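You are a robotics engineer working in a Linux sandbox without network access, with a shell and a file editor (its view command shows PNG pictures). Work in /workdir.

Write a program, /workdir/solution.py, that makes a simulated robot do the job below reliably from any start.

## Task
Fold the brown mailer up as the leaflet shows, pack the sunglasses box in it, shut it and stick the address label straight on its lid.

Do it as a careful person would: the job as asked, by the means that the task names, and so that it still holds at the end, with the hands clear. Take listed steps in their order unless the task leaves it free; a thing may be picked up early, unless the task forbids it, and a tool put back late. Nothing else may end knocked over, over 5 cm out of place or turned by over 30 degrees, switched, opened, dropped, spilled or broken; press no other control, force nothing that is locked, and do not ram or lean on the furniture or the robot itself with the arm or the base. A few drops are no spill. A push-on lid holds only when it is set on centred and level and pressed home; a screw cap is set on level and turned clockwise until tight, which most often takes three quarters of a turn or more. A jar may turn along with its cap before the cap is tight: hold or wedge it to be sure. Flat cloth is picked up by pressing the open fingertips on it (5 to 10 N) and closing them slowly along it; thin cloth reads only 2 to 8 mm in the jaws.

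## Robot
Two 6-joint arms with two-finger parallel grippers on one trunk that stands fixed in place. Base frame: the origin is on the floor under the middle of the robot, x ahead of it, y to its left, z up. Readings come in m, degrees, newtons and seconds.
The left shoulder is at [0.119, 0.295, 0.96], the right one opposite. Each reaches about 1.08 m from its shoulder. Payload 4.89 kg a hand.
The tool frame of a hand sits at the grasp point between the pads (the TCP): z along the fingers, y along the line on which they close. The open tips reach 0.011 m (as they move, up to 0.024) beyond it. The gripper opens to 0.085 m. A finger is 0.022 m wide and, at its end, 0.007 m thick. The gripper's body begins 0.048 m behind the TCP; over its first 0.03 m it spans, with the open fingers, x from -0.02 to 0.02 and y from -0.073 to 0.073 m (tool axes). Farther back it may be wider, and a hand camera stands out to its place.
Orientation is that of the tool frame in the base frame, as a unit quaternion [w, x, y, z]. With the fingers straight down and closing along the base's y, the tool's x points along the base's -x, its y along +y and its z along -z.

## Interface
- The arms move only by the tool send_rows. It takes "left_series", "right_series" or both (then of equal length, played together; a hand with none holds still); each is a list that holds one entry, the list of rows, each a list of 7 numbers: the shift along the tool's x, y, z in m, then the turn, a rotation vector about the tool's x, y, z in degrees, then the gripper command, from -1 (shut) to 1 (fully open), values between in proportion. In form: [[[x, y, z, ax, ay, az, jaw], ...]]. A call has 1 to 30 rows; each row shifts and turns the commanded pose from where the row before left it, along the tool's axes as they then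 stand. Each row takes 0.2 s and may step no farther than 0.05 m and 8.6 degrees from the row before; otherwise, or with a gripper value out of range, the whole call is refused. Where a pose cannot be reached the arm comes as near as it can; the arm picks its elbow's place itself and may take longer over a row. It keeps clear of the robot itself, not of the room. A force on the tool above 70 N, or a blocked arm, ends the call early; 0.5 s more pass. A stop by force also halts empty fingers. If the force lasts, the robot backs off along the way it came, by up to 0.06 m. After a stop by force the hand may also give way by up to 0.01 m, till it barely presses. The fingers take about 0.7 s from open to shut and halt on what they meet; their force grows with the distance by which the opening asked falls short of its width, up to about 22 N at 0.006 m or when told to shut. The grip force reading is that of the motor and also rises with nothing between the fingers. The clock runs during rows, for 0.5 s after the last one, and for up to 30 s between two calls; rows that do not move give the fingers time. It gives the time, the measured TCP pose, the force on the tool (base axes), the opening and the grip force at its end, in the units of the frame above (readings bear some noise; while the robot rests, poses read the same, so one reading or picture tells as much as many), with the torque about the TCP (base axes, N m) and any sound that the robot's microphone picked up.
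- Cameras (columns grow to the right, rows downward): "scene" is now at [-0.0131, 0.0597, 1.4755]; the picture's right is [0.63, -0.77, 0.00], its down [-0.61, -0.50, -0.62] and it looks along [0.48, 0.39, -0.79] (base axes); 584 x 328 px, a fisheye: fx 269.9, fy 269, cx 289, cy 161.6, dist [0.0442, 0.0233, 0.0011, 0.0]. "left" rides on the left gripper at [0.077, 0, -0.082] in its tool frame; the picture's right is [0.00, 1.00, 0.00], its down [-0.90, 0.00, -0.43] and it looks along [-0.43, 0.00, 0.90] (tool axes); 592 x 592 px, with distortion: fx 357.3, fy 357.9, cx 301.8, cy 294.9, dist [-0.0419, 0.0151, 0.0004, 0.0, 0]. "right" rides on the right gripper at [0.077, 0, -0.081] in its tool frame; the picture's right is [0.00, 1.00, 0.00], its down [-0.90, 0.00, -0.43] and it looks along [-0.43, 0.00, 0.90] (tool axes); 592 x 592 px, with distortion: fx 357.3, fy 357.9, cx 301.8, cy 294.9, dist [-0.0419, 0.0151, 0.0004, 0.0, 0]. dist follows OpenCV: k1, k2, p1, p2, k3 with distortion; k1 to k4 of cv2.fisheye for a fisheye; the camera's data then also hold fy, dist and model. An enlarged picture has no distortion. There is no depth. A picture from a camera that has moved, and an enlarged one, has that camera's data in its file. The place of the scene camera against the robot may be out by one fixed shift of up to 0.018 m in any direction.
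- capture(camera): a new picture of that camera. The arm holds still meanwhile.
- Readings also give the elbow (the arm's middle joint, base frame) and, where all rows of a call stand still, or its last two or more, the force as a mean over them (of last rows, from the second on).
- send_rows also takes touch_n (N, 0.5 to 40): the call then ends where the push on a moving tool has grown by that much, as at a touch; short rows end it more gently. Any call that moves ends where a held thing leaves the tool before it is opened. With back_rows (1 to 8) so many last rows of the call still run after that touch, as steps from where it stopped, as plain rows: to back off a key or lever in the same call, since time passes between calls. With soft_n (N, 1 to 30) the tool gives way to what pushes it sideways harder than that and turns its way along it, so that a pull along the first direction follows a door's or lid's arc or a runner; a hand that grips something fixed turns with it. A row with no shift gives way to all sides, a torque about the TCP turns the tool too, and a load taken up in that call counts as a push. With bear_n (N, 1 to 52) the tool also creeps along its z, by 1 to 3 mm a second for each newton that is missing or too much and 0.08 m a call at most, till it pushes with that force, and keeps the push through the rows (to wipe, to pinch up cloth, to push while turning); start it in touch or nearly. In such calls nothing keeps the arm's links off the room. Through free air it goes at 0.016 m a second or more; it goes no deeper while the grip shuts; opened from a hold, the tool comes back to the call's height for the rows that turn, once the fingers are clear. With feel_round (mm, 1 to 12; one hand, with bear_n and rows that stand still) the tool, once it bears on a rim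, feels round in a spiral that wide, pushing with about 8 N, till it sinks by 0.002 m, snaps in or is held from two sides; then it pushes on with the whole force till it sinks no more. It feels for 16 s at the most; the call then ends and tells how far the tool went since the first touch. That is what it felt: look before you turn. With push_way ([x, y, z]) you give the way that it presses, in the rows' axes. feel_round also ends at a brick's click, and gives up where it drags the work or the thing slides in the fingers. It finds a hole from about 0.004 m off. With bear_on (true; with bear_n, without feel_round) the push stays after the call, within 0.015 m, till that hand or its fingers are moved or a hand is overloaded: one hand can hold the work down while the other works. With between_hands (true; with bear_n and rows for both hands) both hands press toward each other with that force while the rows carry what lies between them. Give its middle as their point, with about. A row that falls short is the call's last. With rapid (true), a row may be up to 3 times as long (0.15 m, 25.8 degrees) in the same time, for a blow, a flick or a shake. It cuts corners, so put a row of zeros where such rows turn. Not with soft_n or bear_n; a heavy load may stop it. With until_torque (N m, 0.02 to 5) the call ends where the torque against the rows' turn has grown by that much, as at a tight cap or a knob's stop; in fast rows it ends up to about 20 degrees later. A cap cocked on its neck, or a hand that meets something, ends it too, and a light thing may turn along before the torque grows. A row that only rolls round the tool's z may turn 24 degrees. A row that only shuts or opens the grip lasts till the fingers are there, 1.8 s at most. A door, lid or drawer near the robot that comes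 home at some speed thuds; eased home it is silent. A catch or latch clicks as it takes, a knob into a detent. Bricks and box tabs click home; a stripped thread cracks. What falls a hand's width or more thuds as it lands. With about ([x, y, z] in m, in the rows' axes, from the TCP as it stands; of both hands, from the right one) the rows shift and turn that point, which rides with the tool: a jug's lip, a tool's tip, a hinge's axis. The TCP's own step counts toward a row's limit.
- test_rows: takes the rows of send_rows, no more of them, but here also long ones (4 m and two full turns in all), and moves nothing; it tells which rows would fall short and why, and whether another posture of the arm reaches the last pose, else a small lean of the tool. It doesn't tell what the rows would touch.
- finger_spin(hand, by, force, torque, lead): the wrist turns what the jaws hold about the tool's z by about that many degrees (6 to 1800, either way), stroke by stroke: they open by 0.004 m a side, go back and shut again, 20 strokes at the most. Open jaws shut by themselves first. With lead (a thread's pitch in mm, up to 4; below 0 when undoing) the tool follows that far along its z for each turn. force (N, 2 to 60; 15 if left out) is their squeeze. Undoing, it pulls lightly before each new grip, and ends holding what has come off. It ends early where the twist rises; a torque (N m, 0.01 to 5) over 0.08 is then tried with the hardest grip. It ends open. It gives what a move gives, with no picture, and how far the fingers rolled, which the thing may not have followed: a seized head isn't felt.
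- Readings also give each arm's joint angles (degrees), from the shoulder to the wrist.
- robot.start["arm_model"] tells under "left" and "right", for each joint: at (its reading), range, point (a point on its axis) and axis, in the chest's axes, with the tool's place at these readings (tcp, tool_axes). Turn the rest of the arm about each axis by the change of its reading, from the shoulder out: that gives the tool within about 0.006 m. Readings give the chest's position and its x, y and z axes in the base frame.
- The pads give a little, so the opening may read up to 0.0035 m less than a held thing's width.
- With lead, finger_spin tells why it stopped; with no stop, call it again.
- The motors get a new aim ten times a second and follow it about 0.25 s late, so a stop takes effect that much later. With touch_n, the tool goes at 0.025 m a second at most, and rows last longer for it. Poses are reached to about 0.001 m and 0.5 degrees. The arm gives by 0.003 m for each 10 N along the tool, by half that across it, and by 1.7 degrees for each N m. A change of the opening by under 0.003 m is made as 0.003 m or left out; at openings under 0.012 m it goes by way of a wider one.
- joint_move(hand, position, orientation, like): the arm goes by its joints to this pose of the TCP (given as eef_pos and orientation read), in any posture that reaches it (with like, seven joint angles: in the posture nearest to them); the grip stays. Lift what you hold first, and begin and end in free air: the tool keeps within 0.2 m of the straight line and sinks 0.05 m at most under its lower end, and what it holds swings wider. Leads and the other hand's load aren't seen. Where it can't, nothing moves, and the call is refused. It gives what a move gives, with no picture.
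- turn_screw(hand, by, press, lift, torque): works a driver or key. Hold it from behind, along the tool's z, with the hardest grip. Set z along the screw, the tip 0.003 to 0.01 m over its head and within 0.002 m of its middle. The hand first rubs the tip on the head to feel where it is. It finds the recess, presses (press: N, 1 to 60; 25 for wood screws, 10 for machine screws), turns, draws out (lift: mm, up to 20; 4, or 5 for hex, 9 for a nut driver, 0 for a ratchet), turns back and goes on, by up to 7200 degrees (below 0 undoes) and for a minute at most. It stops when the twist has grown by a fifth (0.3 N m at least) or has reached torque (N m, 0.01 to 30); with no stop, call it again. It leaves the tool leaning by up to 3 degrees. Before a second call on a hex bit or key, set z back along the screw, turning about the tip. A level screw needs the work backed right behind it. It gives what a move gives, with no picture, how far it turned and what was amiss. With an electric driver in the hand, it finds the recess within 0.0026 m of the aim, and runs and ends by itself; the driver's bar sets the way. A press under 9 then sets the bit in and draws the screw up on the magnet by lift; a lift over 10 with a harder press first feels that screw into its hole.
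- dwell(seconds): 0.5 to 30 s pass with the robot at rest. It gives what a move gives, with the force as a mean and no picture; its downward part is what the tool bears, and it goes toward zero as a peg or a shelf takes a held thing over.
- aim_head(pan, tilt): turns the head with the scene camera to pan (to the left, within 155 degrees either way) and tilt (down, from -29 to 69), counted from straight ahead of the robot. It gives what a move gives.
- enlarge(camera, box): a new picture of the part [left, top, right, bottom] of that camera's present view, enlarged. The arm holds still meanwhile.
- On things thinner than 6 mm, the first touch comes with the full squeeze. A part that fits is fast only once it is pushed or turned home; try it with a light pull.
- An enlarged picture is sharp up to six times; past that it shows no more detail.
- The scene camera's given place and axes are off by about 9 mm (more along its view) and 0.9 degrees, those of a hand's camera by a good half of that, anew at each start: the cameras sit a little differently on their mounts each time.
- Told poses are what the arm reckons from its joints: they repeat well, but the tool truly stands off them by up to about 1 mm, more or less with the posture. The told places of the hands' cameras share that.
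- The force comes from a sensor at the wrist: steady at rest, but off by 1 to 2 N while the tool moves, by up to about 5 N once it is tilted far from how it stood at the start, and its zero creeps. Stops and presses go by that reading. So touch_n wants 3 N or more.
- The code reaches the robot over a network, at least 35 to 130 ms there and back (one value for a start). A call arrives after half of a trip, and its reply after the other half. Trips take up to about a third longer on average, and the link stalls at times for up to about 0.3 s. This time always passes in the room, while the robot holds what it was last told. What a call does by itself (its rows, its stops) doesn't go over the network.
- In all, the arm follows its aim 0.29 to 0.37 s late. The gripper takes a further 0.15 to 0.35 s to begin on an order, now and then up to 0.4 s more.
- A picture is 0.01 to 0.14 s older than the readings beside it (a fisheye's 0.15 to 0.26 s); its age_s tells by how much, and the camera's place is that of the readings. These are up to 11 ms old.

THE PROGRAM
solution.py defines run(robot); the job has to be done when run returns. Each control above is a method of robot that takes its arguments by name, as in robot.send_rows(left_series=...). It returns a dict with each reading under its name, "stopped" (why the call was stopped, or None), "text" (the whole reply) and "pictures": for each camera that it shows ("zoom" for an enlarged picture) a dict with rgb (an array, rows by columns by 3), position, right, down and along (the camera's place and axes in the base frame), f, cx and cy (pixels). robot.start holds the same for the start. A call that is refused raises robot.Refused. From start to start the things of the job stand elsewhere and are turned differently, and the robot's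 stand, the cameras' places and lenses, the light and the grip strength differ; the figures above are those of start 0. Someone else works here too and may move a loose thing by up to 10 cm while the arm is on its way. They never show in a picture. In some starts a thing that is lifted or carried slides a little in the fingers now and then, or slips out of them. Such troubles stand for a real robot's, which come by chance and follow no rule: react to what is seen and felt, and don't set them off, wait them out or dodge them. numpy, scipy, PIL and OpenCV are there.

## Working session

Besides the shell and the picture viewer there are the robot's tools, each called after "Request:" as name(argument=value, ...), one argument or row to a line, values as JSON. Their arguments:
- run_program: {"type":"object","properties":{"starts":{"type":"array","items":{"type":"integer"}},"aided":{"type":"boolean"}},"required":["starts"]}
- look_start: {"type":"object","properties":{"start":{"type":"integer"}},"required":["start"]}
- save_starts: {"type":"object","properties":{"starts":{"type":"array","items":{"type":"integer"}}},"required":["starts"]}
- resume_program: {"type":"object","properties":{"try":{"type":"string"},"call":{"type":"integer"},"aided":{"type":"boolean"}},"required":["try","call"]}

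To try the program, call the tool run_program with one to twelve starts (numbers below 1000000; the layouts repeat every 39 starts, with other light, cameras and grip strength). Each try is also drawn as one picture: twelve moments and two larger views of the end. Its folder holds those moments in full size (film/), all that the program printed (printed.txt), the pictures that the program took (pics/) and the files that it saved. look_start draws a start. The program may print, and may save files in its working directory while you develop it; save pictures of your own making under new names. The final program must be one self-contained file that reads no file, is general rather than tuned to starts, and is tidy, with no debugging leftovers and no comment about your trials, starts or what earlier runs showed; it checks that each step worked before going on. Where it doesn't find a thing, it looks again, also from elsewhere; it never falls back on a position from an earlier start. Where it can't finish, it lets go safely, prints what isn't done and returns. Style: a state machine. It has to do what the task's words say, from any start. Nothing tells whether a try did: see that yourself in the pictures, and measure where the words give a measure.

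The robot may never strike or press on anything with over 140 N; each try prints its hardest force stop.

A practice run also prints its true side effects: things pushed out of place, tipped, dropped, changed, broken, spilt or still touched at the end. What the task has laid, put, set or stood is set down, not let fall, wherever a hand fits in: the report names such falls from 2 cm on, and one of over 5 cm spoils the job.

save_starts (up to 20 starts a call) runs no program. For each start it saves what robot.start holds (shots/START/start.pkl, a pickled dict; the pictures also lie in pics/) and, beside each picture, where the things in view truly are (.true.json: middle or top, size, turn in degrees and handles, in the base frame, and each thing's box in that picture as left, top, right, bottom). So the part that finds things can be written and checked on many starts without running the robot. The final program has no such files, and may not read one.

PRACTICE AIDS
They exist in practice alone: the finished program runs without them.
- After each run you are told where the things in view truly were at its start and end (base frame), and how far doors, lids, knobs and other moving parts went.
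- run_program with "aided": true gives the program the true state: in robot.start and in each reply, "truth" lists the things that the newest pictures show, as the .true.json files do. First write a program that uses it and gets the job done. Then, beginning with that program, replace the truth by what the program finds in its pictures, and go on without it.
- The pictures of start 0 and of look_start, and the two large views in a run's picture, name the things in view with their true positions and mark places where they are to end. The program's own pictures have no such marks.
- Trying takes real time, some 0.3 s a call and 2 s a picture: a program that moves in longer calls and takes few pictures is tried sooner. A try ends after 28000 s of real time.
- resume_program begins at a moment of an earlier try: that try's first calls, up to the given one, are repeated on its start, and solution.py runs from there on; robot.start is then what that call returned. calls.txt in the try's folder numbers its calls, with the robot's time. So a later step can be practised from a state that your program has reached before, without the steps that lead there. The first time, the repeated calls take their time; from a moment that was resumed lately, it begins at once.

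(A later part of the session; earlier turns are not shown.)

```bash
cd /workdir && cat src/a_geometry.py src/b_hand.py
```

```text
"""Fold the mailer, pack the sunglasses box in it, shut it and stick the label on its lid.

Lengths are in mm and angles in degrees.  Places are given in frames that lie on the table top.
In the mailer's frame u runs to its right, v toward its lid and z up, from the middle of its floor.
"""
import re
from collections import Counter, namedtuple

import cv2
import numpy as np
from scipy.linalg import block_diag
from scipy.ndimage import distance_transform_edt, map_coordinates
from scipy.spatial.transform import Rotation

TABLE_HEIGHT = 740.0
U, V, UP = np.eye(3)
SIDES = (-1, 1)


class Trouble(Exception):
    """A step did not go as it should."""


class Lost(Trouble):
    """A thing does not show in the pictures."""


# ---------------------------------------------------------------- geometry

def sind(angle):
    return np.sin(np.radians(angle))


def cosd(angle):
    return np.cos(np.radians(angle))


def wrap(angle, period=360):
    return (angle + period / 2) % period - period / 2


def heading(angle):
    return np.array([cosd(angle), sind(angle), 0.0])


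def bearing(vector):
    return np.degrees(np.arctan2(vector[1], vector[0]))


def length(vector):
    return float(np.linalg.norm(vector))


def turned(vector):
    """The rotation matrix of a rotation vector."""
    return Rotation.from_rotvec(vector, degrees=True).as_matrix()


def arc(*angles, step=8):
    """Angles that run from each of the given ones to the next."""
    return np.concatenate([np.linspace(a, b, int(abs(b - a) / step) + 2) for a, b in zip(angles, angles[1:])])


def at_height(point, z):
    return np.array([point[0], point[1], z])


class Frame:
    """A place and a turn on the table top."""

    def __init__(self, centre, yaw):
        self.centre = at_height(centre, TABLE_HEIGHT)
        self.yaw = float(yaw)
        self.axes = turned(UP * yaw)

    def out(self, points):
        return self.centre + np.asarray(points, float) @ self.axes.T

    def into(self, points):
        return (np.asarray(points, float) - self.centre) @ self.axes

    def moved(self, x=0.0, y=0.0, turn=0.0):
        return Frame(self.out((x, y, 0)), self.yaw + turn)

    def swung(self, pivot, turn):
        return self.moved(*(pivot - turned(UP * turn) @ pivot)[:2], turn)

    def offset(self, other):
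        """How far the other frame lies off, and by how much it is turned."""
        return length(other.centre - self.centre), abs(wrap(other.yaw - self.yaw))


def attitude(camera, lean=0.0, toward=0.0):
    """A tool that points down, its camera toward one bearing and its wrist leaning toward another."""
    return np.array([camera, lean * cosd(toward), lean * sind(toward)])


def sided(side, camera, lean, toward):
    """An attitude as given for the mailer's left side, mirrored for its right."""
    return attitude(camera, lean, toward) if side < 0 else attitude(180 - camera, lean, 180 - toward)


def tool_axes(pose):
    return turned([-pose[2], pose[1], 0]) @ turned(UP * pose[0]) @ np.diag([1.0, -1.0, -1.0])


def attitude_of(axes, camera_near):
    wrist = -axes[:, 2]
    level = length(wrist[:2])
    lean = np.degrees(np.arctan2(level, wrist[2])) * wrist[:2] / max(level, 1e-9)
    camera = bearing(turned([lean[1], -lean[0], 0]) @ axes[:, 0])
    return np.array([camera_near + wrap(camera - camera_near), *lean])


def wristward(pose):
    return -tool_axes(pose)[:, 2]


# ---------------------------------------------------------------- the things

def both_ways(outline, flip):
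    """An outline together with its mirror image."""
    return list(outline) + [(u * flip[0], v * flip[1]) for u, v in outline[::-1]]


def mailer_panels():
    """For each panel: the one it hangs on, a point and the axis of its crease, and its flat outline."""
    across, along = (-1, 1), (1, -1)
    panels = {
        'floor': (None, None, None, both_ways([(98.7, -59.6), (98.7, 59.6)], across)),
        'front': ('floor', -59.6 * V, -U, both_ways([(94.5, -122), (94.5, -59.6)], across)),
        'back': ('floor', 59.6 * V, U, both_ways([(94.5, 59.6), (94.5, 122)], across)),
        'lid': ('back', 122 * V, U, both_ways([(86.3, 122), (86.3, 236.2)], across)),
        'tuck': ('lid', 236.2 * V, U, both_ways([(82.4, 236.2), (82.4, 275), (76.4, 288.3), (62.4, 294.1)], across)),
    }
    ear = [(94.5, 63.3), (150, 63.3), (150, 104.8), (123, 119.2), (94.5, 119.2)]
    wing = [(86.3, 124.8), (90, 124.8), (112.4, 135.2), (127.6, 152), (140.7, 175), (140.7, 212.8), (86.3, 230.6)]
    for side in SIDES:
        for name, parent, crease, outline in (
                ('front ear', 'front', 94.5, [(u, -v) for u, v in ear]),
                ('back ear', 'back', 94.5, ear),
                ('outer', 'floor', 98.7, both_ways([(98.7, 61), (162.6, 61)], along)),
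                ('top', ('outer', side), 162.6, both_ways([(162.6, 56.4), (169.6, 56.4)], along)),
                ('inner', ('top', side), 169.6, both_ways([(169.6, 55.4), (230.1, 54)], along)),
                ('wing', 'lid', 86.3, wing)):
            panels[name, side] = (parent, side * crease * U, -side * V, [(side * u, v) for u, v in outline])
    return panels


PANELS = mailer_panels()
CREASES = list(PANELS)[1:]
CARD = 3.0
WALL_TOP = 66.0
BOX_SIZE = np.array([155.0, 54.0, 36.0])
LABEL_SIZE = 100.0
LABEL_CREASE = np.array([0.0, -LABEL_SIZE / 6, 75.0])


def mailer_plates(folds):
    """The under and upper face of each panel, eight corners each, with the creases at these angles."""
    placed, plates = {}, []
    for name, (parent, point, axis, outline) in PANELS.items():
        axes, shift = placed.get(parent, (np.eye(3), np.zeros(3)))
        if folds.get(name):
            crease, fold = point + UP * CARD / 3, turned(axis * folds[name])
            axes, shift = axes @ fold, shift + axes @ (crease - fold @ crease)
        placed[name] = axes, shift
        corners = outline + outline[-1:] * (8 - len(outline))
        plates.append(np.array([[(u, v, z) for u, v in corners] for z in (0, CARD)]) @ axes.T + shift)
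    return np.array(plates)


def block(low, high):
    """A block between two corners, in the form of the mailer's plates."""
    corners = [(low[0], low[1]), (high[0], low[1]), (high[0], high[1]), (low[0], high[1])]
    return np.array([[[(x, y, z) for x, y in corners] for z in (low[2], high[2])]], float)


BOX = block(BOX_SIZE * (-0.5, -0.5, 0), BOX_SIZE * (0.5, 0.5, 1))
LABEL = block((-LABEL_SIZE / 2, -LABEL_SIZE / 2, -0.2), (LABEL_SIZE / 2, LABEL_SIZE / 2, 0.2))
FEEDER = block((-57, -20, 0), (57, 86, 74))
TABLE = block((-2000, 0, -29), (0, 2000, 0))
BLANK = mailer_plates({})


# ---------------------------------------------------------------- the robot

FULL_GAP = 85.0
ROWS_A_CALL = 30
ROWS_A_SECOND = 5


def tip_reach(gap):
    """How far the fingertips stand out beyond the TCP at this opening."""
    return np.sqrt(57.2 ** 2 - (gap / 2 - 5.5) ** 2) - 32.6


class Rig:
    """The robot, its last readings, the sounds it heard and the frame in which places are given."""

    def __init__(self, robot):
        self.robot = robot
        self.readings = robot.start
        self.sounds = []
        self.frame = Frame((600, 0), -90)
        self.hands = [Hand(self, 'left', -1), Hand(self, 'right', 1)]

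    def send(self, **arguments):
        self.readings = self.robot.send_rows(**arguments)
        for line in re.findall(r'heard: (.*)', self.readings['text']):
            self.sounds += re.findall(r'\w+', line)
        return self.readings


class Hand:
    """One arm.  A waypoint is (place, attitude, opening); what is left out stays as it was.

    The place is that of the fingertips' middle or, after lead_with, that of one finger's tip.
    """

    def __init__(self, rig, name, side):
        self.rig, self.name, self.side = rig, name, side
        start = rig.readings
        self.shoulder = (np.array(start['arm_model'][name]['point'][0]) + start['chest position']) * 1000
        self.gap = min(FULL_GAP, self.width)
        self.finger = 0
        self.carrying = False
        self.position = np.zeros(3)
        self.pose = attitude(self.easy_bearing())
        self.resync()

    # -- readings

    @property
    def width(self):
        return self.rig.readings[self.name + '_gripper_width'] * 1000

    @property
    def force(self):
        return np.array(self.rig.readings[self.name + '_ft_force']) @ self.rig.frame.axes

    @property
    def tip(self):
        position, axes = self.measured()
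        return self.rig.frame.into(position + axes @ self.tip_offset(self.gap))

    def measured(self):
        w, x, y, z = self.rig.readings[self.name + '_orientation']
        return np.array(self.rig.readings[self.name + '_eef_pos']) * 1000, Rotation.from_quat([x, y, z, w]).as_matrix()

    def resync(self, samples=1):
        """Draw the reckoned pose toward the measured one; rows are steps from the reckoned pose."""
        position, axes = self.measured()
        self.position = self.position + (position - self.position) / samples
        self.pose = self.pose + (attitude_of(axes, self.pose[0]) - self.pose) / samples
        self.samples = samples - 1

    # -- poses

    def tip_offset(self, gap):
        return np.array([0, self.finger * gap / 2, tip_reach(gap)])

    def lead_with(self, pose=None, way=None):
        """Let places mean the tip of the finger that lies this way; with no arguments, the middle again."""
        self.finger = 0 if pose is None else np.sign(tool_axes(pose)[:, 1] @ way)

    def easy_bearing(self):
        """The camera's bearing in the base frame with the wrist in the middle of its range."""
        return 180 + bearing(self.rig.frame.centre - self.shoulder) - 12 * self.side

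    def easiest(self, *bearings):
        return min(bearings, key=lambda camera: abs(wrap(camera + self.rig.frame.yaw - self.easy_bearing())))

    def in_base(self, pose, before):
        """An attitude in the base frame, reached from the one before without winding the wrist up."""
        frame = self.rig.frame
        camera = pose[0] + frame.yaw
        near = before[0] if abs(wrap(camera - before[0])) < 25 else self.easy_bearing()
        return np.array([near + wrap(camera - near), *(frame.axes[:2, :2] @ pose[1:])])

    def links(self, position, axes):
        """The arm as rods (end, end, radius) with its TCP at this pose, and the play left in reach and roll."""
        wrist = position - 242 * axes[:, 2]
        span = wrist - self.shoulder
        swing = bearing(span) - self.side * np.degrees(np.arcsin(min(1, 133 / length(span[:2]))))
        outward, inward = heading(swing), self.side * heading(swing + 90)
        stub = np.cross(inward, axes[:, 2])
        knee = wrist + 100 * self.side * stub / max(length(stub), 1e-6)
        ahead, above = (knee - self.shoulder) @ outward, (knee - self.shoulder)[2]
        stretch = np.hypot(ahead, above)
        opening = np.arccos(np.clip((425 ** 2 + stretch ** 2 - 392 ** 2) / (850 * stretch), -1, 1))
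        rise = np.arctan2(above, ahead) + opening
        elbow = self.shoulder + 425 * (outward * np.cos(rise) + UP * np.sin(rise))
        forearm = knee - 127 * inward
        rods = [(self.shoulder + 138 * inward, elbow + 138 * inward, 60), (elbow + 150 * inward, elbow, 60),
                (elbow, forearm, 42), (forearm - 20 * inward, knee, 42), (knee, wrist, 42),
                (wrist - 20 * axes[:, 2], position - 60 * axes[:, 2], 42)]
        roll = np.degrees(np.arccos(np.clip((knee - wrist) @ axes[:, 0] / 100, -1, 1)))
        return rods, min(817 - stretch, 2 * (172 - roll))

    def shape(self, own_camera):
        """Rods that cover the arm, the hand and its fingers as they stand; its own camera sees only the fingers."""
        position, axes = self.measured()
        rods = [(one, other, radius + 14) for one, other, radius in self.links(position, axes)[0]]
        rods += [(position - 100 * axes[:, 2], position + axes @ (85, 0, -100), 30), (self.shoulder - UP * 160, self.shoulder, 90)]
        rods = [] if own_camera else rods
        for side in SIDES:
            base, knuckle, tip = (position + axes @ (0, side * y, z) for y, z in (
                (50, -65), (self.width / 2 + 16, -20), (self.width / 2 + 4, tip_reach(self.width) - 7)))
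            rods += [(base, knuckle, 22), (knuckle, tip, 14)]
        return rods

    # -- moving

    def plan(self, waypoints, step, turn, grip):
        """One (tip in the base frame, attitude in the base frame, opening) for each row."""
        last = self.position + tool_axes(self.pose) @ self.tip_offset(self.gap), self.pose, self.gap
        aims = []
        for aim in waypoints:
            aim = [old if new is None else new for new, old in zip(aim, last)]
            shift, swing, squeeze = (new - old for new, old in zip(aim, last))
            rows = max(length(shift) / step, (abs(swing[0]) + length(swing[1:])) / turn, abs(squeeze) / grip, 1)
            for part in np.linspace(0, 1, int(np.ceil(rows)) + 1)[1:]:
                aims.append((last[0] + shift * part, last[1] + swing * part, last[2] + squeeze * part))
            last = aim
        return aims

    def play(self, aims, **options):
        """Send one call's rows; tell why it ended early, if it did."""
        rows = []
        for tip, pose, gap in aims:
            before, axes = tool_axes(self.pose), tool_axes(pose)
            position = tip - axes @ self.tip_offset(gap)
            swing = Rotation.from_matrix(before.T @ axes).as_rotvec(degrees=True)
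            row = [*((position - self.position) @ before / 1000), *swing, np.clip(2 * gap / FULL_GAP - 1, -1, 1)]
            rows.append([float(number) for number in row])
            self.position, self.pose, self.gap = position, pose, gap
        reply = self.rig.send(**{self.name + '_series': [rows]}, **options)
        why = reply['stopped'] or ('out of reach' if 'out of reach' in reply['text'] else None)
        if why or 'bear_n' in options:
            self.resync()
        return why

    def follow(self, waypoints, step=35, turn=8, grip=FULL_GAP, wait=0.0, **options):
        """Go through the waypoints and then wait; tell why the arm stopped, if it did."""
        aims, last = [], self.pose
        for place, pose, gap in ((*waypoint, None, None)[:3] for waypoint in waypoints):
            last = last if pose is None else self.in_base(pose, last)
            aims.append((None if place is None else self.rig.frame.out(place), last, gap))
        aims = self.plan(aims, step, turn, grip)
        aims += aims[-1:] * round(wait * ROWS_A_SECOND)
        while aims:
            why = self.play(aims[:ROWS_A_CALL], **options)
            if why and 'held thing' in why and not self.carrying:
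                row = re.search(r'row (\d+)', why)
                aims = self.plan(aims[int(row.group(1)) - 1 if row else 0:], step, turn, grip)
            elif why:
                return why
            else:
                aims = aims[ROWS_A_CALL:]
        return None

    def move(self, *waypoints, **options):
        why = self.follow(waypoints, **options)
        if why:
            raise Trouble(f'the {self.name} arm stopped: {why}')

    def fly(self, *waypoints, **options):
        """Move and end in free air, where the readings can correct the reckoned pose."""
        self.move(*waypoints, wait=0.2, **options)
        self.resync(min(self.samples + 2, 4))

    def grip(self, gap, wait=0.0):
        """Open or shut the fingers while the hand stays where it is."""
        self.gap = gap
        self.move((None,), wait=wait)

    def feel(self, *waypoints, force=5):
        """Go slowly through the waypoints; tell whether the hand met something on the way."""
        why = self.follow(waypoints, step=4, touch_n=force)
        if why and 'changed by' not in why:
            raise Trouble(f'the {self.name} arm stopped: {why}')
        return bool(why)

    def press(self, force, *waypoints, **options):
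        """Push straight down with this force, standing still or along the waypoints."""
        down = [float(part) for part in -self.measured()[1][2]]
        if not waypoints:
            waypoints, options = [(None,)], dict(options, wait=1.4)
        self.move(*waypoints, bear_n=force, push_way=down, **options)

    def land(self, place, pose, height=65, force=5):
        """Come in along the tool with shut fingers, feeling the way from this height on, and touch down on a place."""
        self.lead_with()
        back = wristward(pose)
        self.fly((place + back * height / back[2], pose, 0))
        touched = self.feel((place + back * 10 + UP * 6,), (place - UP * 8,), force=force)
        if not touched or abs(self.tip[2] - place[2] - 3) > 8:
            raise Trouble(f'the {self.name} hand did not land where it should')

    def pin(self, place, pose, height=65, force=30):
        """Land on a place and keep pressing on it while the other hand works."""
        self.land(place, pose, height)
        self.press(force, bear_on=True)

    def withdraw(self, height=150):
        """Lift off and back away along the tool."""
        back = -self.measured()[1][:, 2] @ self.rig.frame.axes
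        clear = self.tip + UP * 12
        self.fly((clear,), (clear + back * max(0, height - clear[2]) / max(back[2], 0.5),))

    def above(self, height):
        """The waypoint straight over the fingertips at this height, or where they are if that is higher."""
        return (at_height(self.tip, max(self.tip[2], height)),)

    def sighting(self, target, distance, pose):
        """The waypoint from which the hand's camera sees the target clear of the fingers."""
        self.lead_with()
        camera = np.array([77, 0, -82]) + distance * np.array([-sind(12), 0, cosd(12)])
        return target + tool_axes(pose) @ (self.tip_offset(FULL_GAP) - camera), pose, FULL_GAP
```

```bash
cd /workdir && cat src/c_vision.py
```

```text
# ---------------------------------------------------------------- pictures

# Colours are (lightness, warmth, greenness) in logarithms, counted from the colour of the card.
GREY = np.array([0.04, -0.47, -0.04])
COLOUR_TESTS = {
    'brown': lambda light, warm, green: [(warm + 0.28) / 0.1],
    'blue': lambda light, warm, green: [(-0.62 - warm) / 0.08, (0.07 - green) / 0.05, (light + 0.9) / 0.15],
    'teal': lambda light, warm, green: [(green - 0.06) / 0.06, (-0.6 - warm) / 0.1],
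    'pale': lambda light, warm, green: [(warm + 0.6) / 0.1, (-0.22 - warm) / 0.1, (light + 0.45) / 0.2],
    'dark': lambda light, warm, green: [(-0.65 - light) / 0.15, (0.08 - green) / 0.05],
}
BALL = np.array([way / length(way) for way in np.indices((3, 3, 3)).reshape(3, -1).T - 1 if way.any()])


class Camera:
    """A lens at a place.  Its error is a shift and a turn in its own axes."""

    def __init__(self, name, picture, error):
        self.name, self.error = name, error
        self.position = np.array(picture['position']) * 1000
        self.axes = np.array([picture['right'], picture['down'], picture['along']]).T
        self.focal = np.array([picture['f'], picture.get('fy', picture['f'])])
        self.middle = np.array([picture['cx'], picture['cy']])
        self.size = np.array(picture['rgb'].shape[1::-1])
        self.fisheye = picture.get('model') == 'fisheye'
        self.bulge = picture.get('dist', (0, 0))[:2]

    def local(self, points):
        seen = (points - self.position) @ self.axes
        return seen - self.error[:3] - np.cross(np.radians(self.error[3:]), seen)

    def pixels(self, local):
        flat = local[..., :2] / np.maximum(local[..., 2:], 1)
        if any(self.bulge):
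            radius = np.linalg.norm(flat, axis=-1, keepdims=True) + 1e-9
            angle = np.arctan(radius) if self.fisheye else radius
            square = np.minimum(angle, 1.5) ** 2
            flat = flat * angle / radius * (1 + self.bulge[0] * square + self.bulge[1] * square ** 2)
        return np.clip(flat * self.focal + self.middle - 0.5, -5000, 5000)

    def fill(self, canvas, local):
        """Paint what a convex solid covers."""
        ahead = local[local[:, 2] > 15]
        if len(ahead) > 2:
            cv2.fillConvexPoly(canvas, cv2.convexHull(np.round(self.pixels(ahead)).astype(np.int32)), 1)


class View(Camera):
    """A picture, together with the parts of it that the arms may hide."""

    def __init__(self, name, picture, error, tint, rods):
        super().__init__(name, picture, error)
        red, green, blue = np.log(cv2.GaussianBlur(picture['rgb'].astype(np.float32), (0, 0), 1) + 6).transpose(2, 0, 1)
        self.colour = np.dstack([(red + green + blue) / 3, red - blue, green - (red + blue) / 2])
        self.tint, self.maps = tint, {}
        self.hidden = np.zeros(red.shape, np.uint8)
        for one, other, radius in rods:
            joints = np.linspace(one, other, 5)
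            for piece in zip(joints, joints[1:]):
                self.fill(self.hidden, self.local(np.concatenate([end + BALL * radius for end in piece])))

    def evidence(self, kind):
        """For each pixel: 1 where it has this colour, -1 where it has not, 0 where there is no telling."""
        if kind not in self.maps:
            colour = (self.colour - self.tint).astype(np.float32).transpose(2, 0, 1)
            match = np.clip(np.min(COLOUR_TESTS[kind](*colour), axis=0), -1, 1)
            unclear = self.hidden > 0
            if kind in ('brown', 'teal'):
                unclear = (unclear | (colour[0] < -0.75)) & (match < 0)
            self.maps[kind] = np.where(unclear, np.float32(0), match)
        return self.maps[kind]

    def colours(self, local):
        """The colours at those of the points that nothing hides."""
        pixels = self.pixels(local)
        column, row = pixels[((pixels > 0) & (pixels < self.size)).all(axis=1)].astype(int).T
        return self.colour[row, column][self.hidden[row, column] == 0]

    def read(self, kind, local):
        column, row = np.moveaxis(self.pixels(local), -1, 0)
        return map_coordinates(self.evidence(kind), [row, column], order=1)

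    def contrast(self, kind, points, normals, depth):
        """The evidence a little inside and a little outside of an outline."""
        return self.read(kind, points - normals * depth), self.read(kind, points + normals * depth)

    def edges(self, kind, points, normals, reach):
        """How far along each normal the thing ends, and how plainly."""
        step, window = reach / 8, 4
        steps = np.arange(-8 - window, 8 + window) + 0.5
        outside = np.maximum(-self.read(kind, points[:, None] + normals[:, None] * steps[:, None] * step), 0)
        sums = np.cumsum(np.pad(outside, ((0, 0), (1, 0))), axis=1)
        before, after = sums[:, window:-window] - sums[:, :-2 * window], sums[:, 2 * window:] - sums[:, window:-window]
        places = np.arange(-8, 9)
        rows, best = np.arange(len(points)), np.argmax(after - before - 0.08 * abs(places), axis=1)
        before, after = before[rows, best], after[rows, best]
        found = (places[best] + np.clip(window - after - before, -1, 1)) * step
        inside = np.max([self.read(kind, points + normals * (found - depth)[:, None]) for depth in (2.5, 5)], axis=0)
        return found, np.clip(2 * (after - before) / window - 0.8, 0, 1) * np.clip(inside, 0, 1)

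    def cover(self, kind, solids):
        """The evidence summed over all that the solids cover, in square mm."""
        canvas, local = np.zeros_like(self.hidden), self.local(solids)
        for solid in local:
            self.fill(canvas, solid.reshape(-1, 3))
        return self.evidence(kind)[canvas > 0].sum() * (local[..., 2].mean() / self.focal[0]) ** 2


def outline(solids, spacing, room):
    """Points on the outline of convex prisms, as a camera at the origin sees them with this much room outside.

    Gives a function that makes the points from the prisms' corners, and the outward normals.
    """
    count = solids.shape[2]
    ring = np.arange(count)
    first, second = np.r_[ring, ring + count, ring], np.r_[np.roll(ring, 1), np.roll(ring, 1) + count, ring + count]
    corners = solids.reshape(len(solids), -1, 3)
    normals = np.cross(corners[:, first], corners[:, second])
    sizes = np.linalg.norm(normals, axis=-1)
    normals /= sizes[..., None] + 1e-9
    heights = normals @ corners.transpose(0, 2, 1)
    below, above = heights.max(axis=-1) < 1e-3, heights.min(axis=-1) > -1e-3
    rim = (below | above) & (sizes > 1e-3)
    normals[above] *= -1
    solid, edge = np.nonzero(rim)
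    distance = np.linalg.norm(corners[solid, first[edge]] + corners[solid, second[edge]], axis=-1) / 2
    numbers = np.round(sizes[rim] / distance / spacing).astype(int)
    part = np.concatenate([(np.arange(number) + 0.5) / max(number, 1) for number in numbers])[:, None]
    solid, edge = np.repeat(solid, numbers), np.repeat(edge, numbers)

    def place(prisms):
        ends = prisms.reshape(corners.shape)
        return ends[solid, first[edge]] * (1 - part) + ends[solid, second[edge]] * part

    outward, covered = normals[solid, edge], np.zeros(len(part), bool)
    for depth in (2.5, room / 2, room):
        beyond = normals @ (place(solids) + outward * depth).T
        covered |= (np.where(rim[..., None], beyond, -1).max(axis=1) < 1).any(axis=0)
    solid, edge, part = solid[~covered], edge[~covered], part[~covered]
    return place, outward[~covered]


def search(parts, views, frame, span, turns, step=8):
    """The frame within a span, at one of these turns, in which a thing's outline shows best."""
    offsets = np.arange(-span, span + 1, step)
    shifts = np.array([(x, y, 0) for x in offsets for y in offsets], float)

    def scores(outlines, shifts, most):
        total = np.zeros(len(shifts))
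        for view, kind, points, normals in outlines:
            chosen = np.unique(np.linspace(0, len(points) - 1, most).astype(int))
            moved = points[chosen] + (shifts @ view.axes)[:, None]
            total += np.subtract(*view.contrast(kind, moved, normals[chosen], step)).mean(axis=1)
        return total

    options = []
    for turn in turns:
        outlines = []
        for view in views:
            for kind, solids in parts.items():
                local = view.local(frame.moved(turn=turn).out(solids))
                place, normals = outline(local, 10, 2 * step)
                outlines += [(view, kind, place(local), normals)] * (len(normals) > 0)
        likely = shifts[np.argsort(-scores(outlines, shifts, 14))[:60]]
        total = scores(outlines, likely, 100)
        options.append((total.max(), turn, *likely[total.argmax()]))
    _, turn, *shift = max(options)
    return Frame(frame.centre + shift, frame.yaw + turn)


def support(kind, solids, views):
    """The share of a thing's outline, where it can be seen, that the pictures bear out."""
    agreeing, visible = 0, 10
    for view in views:
        local = view.local(solids)
        place, normals = outline(local, 5, 8)
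        points = place(local)
        inside, outside = view.contrast(kind, points, normals, 3 + points[:, 2:] / view.focal[0])
        agreeing += np.sum((inside > 0) & (outside < 0))
        visible += np.sum((inside != 0) & (outside != 0))
    return agreeing / visible


class FreeMap:
    """Where the table top is bare, or the floor lies below."""

    cell, origin = 4.0, np.array([-900, -280, 0])

    def __init__(self, bench, views, known):
        self.bench = bench
        row, column = np.indices((200, 240))
        points = self.origin + np.dstack([column, row, 0 * row]) * self.cell
        bare = np.max([view.read('blue', view.local(bench.out(points))) for view in views], axis=0) > 0.5
        cells = (bare | (points[..., 1] < 12)).astype(np.uint8)
        for corners in known:
            cv2.fillPoly(cells, [self.cell_of(corners).astype(np.int32)], 1)
        self.cells = cv2.morphologyEx(cells, cv2.MORPH_CLOSE, np.ones((5, 5), np.uint8)) > 0

    def cell_of(self, points):
        return (self.bench.into(points) - self.origin)[..., :2] / self.cell

    def room(self, *polygons):
        """For each cell, its distance from all that stands on the table and from these polygons; below zero inside."""
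        taken = (~self.cells).astype(np.uint8)
        for corners in polygons:
            cv2.fillPoly(taken, [self.cell_of(corners).astype(np.int32)], 1)
        return (distance_transform_edt(1 - taken) - distance_transform_edt(taken)) * self.cell


# ---------------------------------------------------------------- finding things

CAMERAS = ('left', 'right', 'scene')
MOUNTING = np.diag([3, 3, 6, 0.3, 0.3, 0.3] * 2 + [10, 10, 14, 0.7, 0.7, 0.7]) ** 2
WOBBLE = np.diag([0.6, 0.6, 0.6, 0.06, 0.06, 0.06] * 3) ** 2
REACHES = (24, 16, 10, 6, 4, 4)
PLAIN = 0.85
PASSABLE = 0.55
BOX_PARTS = {'teal': BOX}
FEEDER_PARTS = {'pale': LABEL + UP * LABEL_CREASE[2], 'dark': FEEDER}
Fit = namedtuple('Fit', 'values share camera_change camera_doubt')


class Eyes:
    """The three cameras.  Things are found by fitting their outlines to the colour edges in all pictures at once."""

    def __init__(self, rig):
        self.rig = rig
        self.errors, self.doubt = np.zeros((3, 6)), MOUNTING
        self.tints = {name: np.zeros(3) for name in CAMERAS}
        self.cameras = {name: Camera(name, rig.readings['pictures'][name], error) for name, error in zip(CAMERAS, self.errors)}
        self.mounts = {}
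        for hand in rig.hands:
            (position, axes), camera = hand.measured(), self.cameras[hand.name]
            self.mounts[hand.name] = hand, (camera.position - position) @ axes, axes.T @ camera.axes

    # -- taking pictures

    def view(self, name, picture):
        rods = [rod for hand in self.rig.hands for rod in hand.shape(own_camera=hand.name == name)]
        return View(name, picture, self.cameras[name].error, self.tints[name], rods)

    def around(self, solids, margin=110, names=CAMERAS):
        """Enlarged pictures of some solids and their surroundings, from each camera that faces them."""
        points, views = solids.reshape(-1, 3), []
        for name in names:
            camera = self.cameras[name]
            if name in self.mounts:
                hand, place, turn = self.mounts[name]
                position, axes = hand.measured()
                camera.position, camera.axes = position + axes @ place, axes @ turn
            local = camera.local(points)
            pixels = camera.pixels(local)
            if np.mean(((pixels > 0) & (pixels < camera.size)).all(axis=1)) > 0.1:
                pixels = camera.pixels(np.concatenate([local + way * margin for way in (U, -U, V, -V)]))
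                box = np.clip([pixels.min(axis=0), pixels.max(axis=0)], 0, camera.size)
                reply = self.rig.robot.enlarge(camera=name, box=[int(side) for side in box.ravel()])
                views.append(self.view(name, reply['pictures']['zoom']))
        return views

    def face(self, place):
        """Turn the head toward a place and take a picture."""
        way = place - self.cameras['scene'].position
        tilt = np.degrees(np.arctan2(-way[2], length(way[:2])))
        self.rig.robot.aim_head(pan=float(bearing(way)), tilt=float(np.clip(tilt, 0, 65)))
        picture = self.rig.robot.capture(camera='scene')['pictures']['scene']
        self.cameras['scene'] = Camera('scene', picture, self.cameras['scene'].error)
        return self.view('scene', picture)

    # -- fitting

    def fit(self, kind, shape, spreads, views, reaches=REACHES, first_errors=None):
        """The values, near zero by their spreads, for which the solids of shape(values) fit the pictures.

        The cameras' errors are fitted along with them, and so is a margin that blur adds to every outline.
        """
        count, known = len(spreads), self.errors.copy()
        prior = block_diag(np.diag(np.array(spreads, float) ** -2), np.linalg.inv(self.doubt + WOBBLE), 2)
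        if first_errors is not None:
            self.errors[:] = first_errors
        state = np.r_[np.zeros(count), (self.errors - known).ravel(), 0]
        for reach in reaches:
            solids = shape(state[:count])
            slopes = [(shape(state[:count] + nudge) - solids) * 10 for nudge in np.eye(count) / 10]
            rows, offsets, weights = [np.zeros((0, len(state)))], [[]], [[]]
            for view in views:
                local = view.local(solids)
                place, normals = outline(local, 5, reach)
                points, first = place(local), count + 6 * CAMERAS.index(view.name)
                found, plainness = view.edges(kind, points, normals, reach)
                row = np.zeros((len(points), len(state)))
                row[:, :count] = np.transpose([np.sum(place(slope) @ view.axes * normals, axis=1) for slope in slopes])
                row[:, first:first + 6] = np.c_[-normals, np.radians(np.cross(normals, points))]
                row[:, -1] = grain = points[:, 2] / view.focal[0]
                rows.append(row)
                offsets.append(found - state[-1] * grain)
                weights.append(plainness / 2 / (1 + grain ** 2))
            rows, offsets, weights = (np.concatenate(lot) for lot in (rows, offsets, weights))
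            change, tolerance = np.zeros(len(state)), reach * 2
            for _ in range(5):
                weighted = rows.T * weights / (1 + ((offsets - rows @ change) / tolerance) ** 2) ** 2
                information = weighted @ rows + prior
                change = np.linalg.solve(information, weighted @ offsets - prior @ state)
                tolerance = max(tolerance / 2, reach / 3)
            state += change
            self.errors[:] = known + state[count:-1].reshape(3, 6)
        share = support(kind, shape(state[:count]), views)
        self.errors[:] = known
        return Fit(state[:count], share, state[count:-1], np.linalg.inv(information)[count:-1, count:-1])

    def learn(self, fit):
        """Keep that part of the cameras' fitted errors which lies in their mounts."""
        gain = self.doubt @ np.linalg.inv(self.doubt + WOBBLE)
        self.errors += (gain @ fit.camera_change).reshape(3, 6)
        self.doubt = self.doubt + gain @ (fit.camera_doubt - self.doubt - WOBBLE) @ gain.T

    def locate(self, parts, frame, views, spreads=(), turn=30):
        """Fit a thing where it is expected and, unless it shows plainly there, also where it may have been put.

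        parts(bends) gives its solids by their colour; the first colour is fitted.
        """
        unbent = parts(np.zeros(len(spreads)))
        kind = next(iter(unbent))

        def settle(start):
            fit = self.fit(kind, lambda v: start.moved(*v[:3]).out(parts(v[3:])[kind]), (20, 20, 8, *spreads), views)
            return start.moved(*fit.values[:3]), fit

        frame_here, here = settle(frame)
        if here.share < PLAIN:
            frame_there, there = settle(search(unbent, views, frame, 120, range(-turn, turn + 1, 6)))
            if there.share > here.share + 0.05:
                return frame_there, there
        return frame_here, here

    def rigid(self, name, parts, frame, views=None, turn=30):
        views = views or self.around(frame.out(np.concatenate(list(parts.values()))))
        frame, fit = self.locate(lambda bends: parts, frame, views, turn=turn)
        if fit.share < PASSABLE:
            raise Lost(f'the {name} is not to be seen')
        return frame

    # -- the first survey

    def find_blank(self):
        """Find the flat blank with the head's camera, turning the head until it shows."""
        for aside in (0, 450, -450):
            view = self.face(np.array([650, aside, TABLE_HEIGHT]))
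            self.tints['scene'][:] = np.median(view.colour[(view.colour[..., 0] > 4) & (view.hidden == 0)], axis=0) - GREY
            frame = search({'brown': BLANK}, [view], Frame((650, 0), 0), 600, range(0, 360, 6), step=12)
            frame, fit = self.locate(lambda bends: {'brown': BLANK}, frame, [view], turn=0)
            if fit.share > PASSABLE:
                self.face(frame.centre)
                return frame
        raise Lost('the mailer is not to be seen')

    def calibrate(self, views, frame):
        """Learn each camera's tint and error from pictures of the flat blank; the first camera leads."""
        self.errors[:], self.doubt = 0, MOUNTING
        guess, middle = np.zeros((3, 6)), np.array([(u, v, CARD) for u in range(-50, 51, 10) for v in range(-40, 181, 10)])
        for name in dict.fromkeys(view.name for view in views):
            own = [view for view in views if view.name == name]
            colours = np.concatenate([view.colours(view.local(frame.out(middle))) for view in own])
            if len(colours) < 50:
                raise Lost(f'the {name} camera does not see the mailer')
            self.tints[name][:] = np.median(colours, axis=0)
            seeming = search({'brown': BLANK}, own, frame, 96, range(-9, 10, 3))
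            frame = seeming if name == views[0].name else frame
            guess[CAMERAS.index(name), :3] = (frame.centre - seeming.centre) @ own[0].axes
        fit = self.fit('brown', lambda v: frame.moved(*v).out(BLANK), (20, 20, 8), views, (24,) + REACHES, guess)
        self.learn(fit)
        frame = frame.moved(*fit.values)
        if min(support('brown', frame.out(BLANK), [view]) for view in views if view.name != 'scene') < PASSABLE:
            raise Lost('the pictures of the mailer do not agree')
        return frame

    def bench(self, views, blank):
        """The frame at the table's front right corner: where the blue of its top ends in two straight lines."""
        def votes(points):
            return sum(view.read('blue', view.local(points)) for view in views)

        u, v = np.mgrid[-700:701:7, -700:701:7]
        points = blank.out(np.dstack([u, v, 0 * u]))
        blue = votes(points) > 1.5
        _, patches = cv2.connectedComponents((blue | (np.hypot(u, v - 60) < 200)).astype(np.uint8))
        points, options = points[blue & (patches == patches[100, 100])], []
        if len(points) < 500:
            raise Lost('the table top is not to be seen')
        for turn in np.arange(-60, 60, 0.5):
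            frame = Frame(blank.centre, bearing(blank.centre) - 90 + turn)
            x, y, _ = frame.into(points).T
            right, front = np.percentile(x, 99.7), np.percentile(y, 0.3)
            options.append((np.sum(x > right - 20) + np.sum(y < front + 20), frame.moved(right, front)))
        guess = max(options, key=lambda option: option[0])[1]
        bench = guess.moved(*self.fit('blue', lambda values: guess.moved(*values).out(TABLE), (20, 20, 8), views).values)
        for edge, inward in ((np.linspace(0 * U, -650 * U), V), (np.linspace(0 * V, 500 * V), -U)):
            if np.mean((votes(bench.out(edge + inward * 12)) > 0.5) & (votes(bench.out(edge - inward * 45)) < -0.5)) < 0.15:
                raise Lost('the edges of the table do not show')
        return bench

    def find_box(self, views, bench):
        return self.box(search(BOX_PARTS, views, bench.moved(-350, 150), 400, range(0, 180, 10), step=10), views)

    def find_feeder(self, views, bench):
        return self.feeder(search(FEEDER_PARTS, views, bench.moved(-350, 200), 360, range(0, 360, 12), step=7), views)

    # -- later looks

    def box(self, frame, views=None):
        return self.rigid('sunglasses box', BOX_PARTS, frame, views, turn=60)

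    def feeder(self, frame, views=None):
        return self.rigid('label', FEEDER_PARTS, frame, views)

    def mailer(self, frame, folds, doubtful=(), names=CAMERAS):
        """The mailer's frame and the angles of its creases; the doubtful ones are tried over their whole range."""
        views = self.around(frame.out(mailer_plates(folds)), names=names)
        locked = [side for side in SIDES if folds['inner', side] > 80]
        spreads = [0.3 if name[1] in locked and name[0] != 'wing' else 5 if abs(folds[name]) > 5 else 2.5 for name in CREASES]

        def settle(frame, folds):
            def bent(bends):
                return {name: folds[name] + bend for name, bend in zip(CREASES, bends)}

            frame, fit = self.locate(lambda bends: {'brown': mailer_plates(bent(bends))}, frame, views, spreads)
            return frame, bent(fit.values[3:]), fit

        frame, folds, fit = settle(frame, folds)
        for name in doubtful:
            def merit(angle):
                solids = frame.out(mailer_plates({**folds, name: angle}))
                return sum(view.cover('brown', solids) for view in views)

            angle = max(range(-60 if 'ear' in name[0] else 0, 121, 6), key=merit)
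            if abs(angle - folds[name]) > 10 and merit(angle) > merit(folds[name]) + 500:
                frame, folds, fit = settle(frame, {**folds, name: angle})
        if fit.share < PASSABLE:
            raise Lost('the mailer is not to be seen')
        if fit.share > PLAIN:
            self.learn(fit)
        return frame, folds

    def posed(self, name, kind, solids, place, axes, spreads, sideways=(0,), names=CAMERAS):
        """Where a thing off the table is, given where it should be: its place and its axes in the base frame."""
        def pose(values):
            return place + axes @ values[:3], axes @ turned(values[3:])

        def shape(values):
            origin, turn = pose(values)
            return origin + solids @ turn.T

        views, options = self.around(shape(np.zeros(6)), 50, names), []
        for start in (np.r_[shift, np.zeros(5)] for shift in sideways):
            fit = self.fit(kind, lambda values: shape(start + values), spreads, views, REACHES[1:])
            options.append((fit.share, start + fit.values))
        share, values = max(options, key=lambda option: option[0])
        if share < PASSABLE:
            raise Lost(f'the {name} is not where it should be')
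        return pose(values)

    def shows(self, kind, points):
        """The greatest share of these points that has a colour in any one picture."""
        return max((np.mean(view.read(kind, view.local(points)) > 0) for view in self.around(points, 30)), default=0)
```

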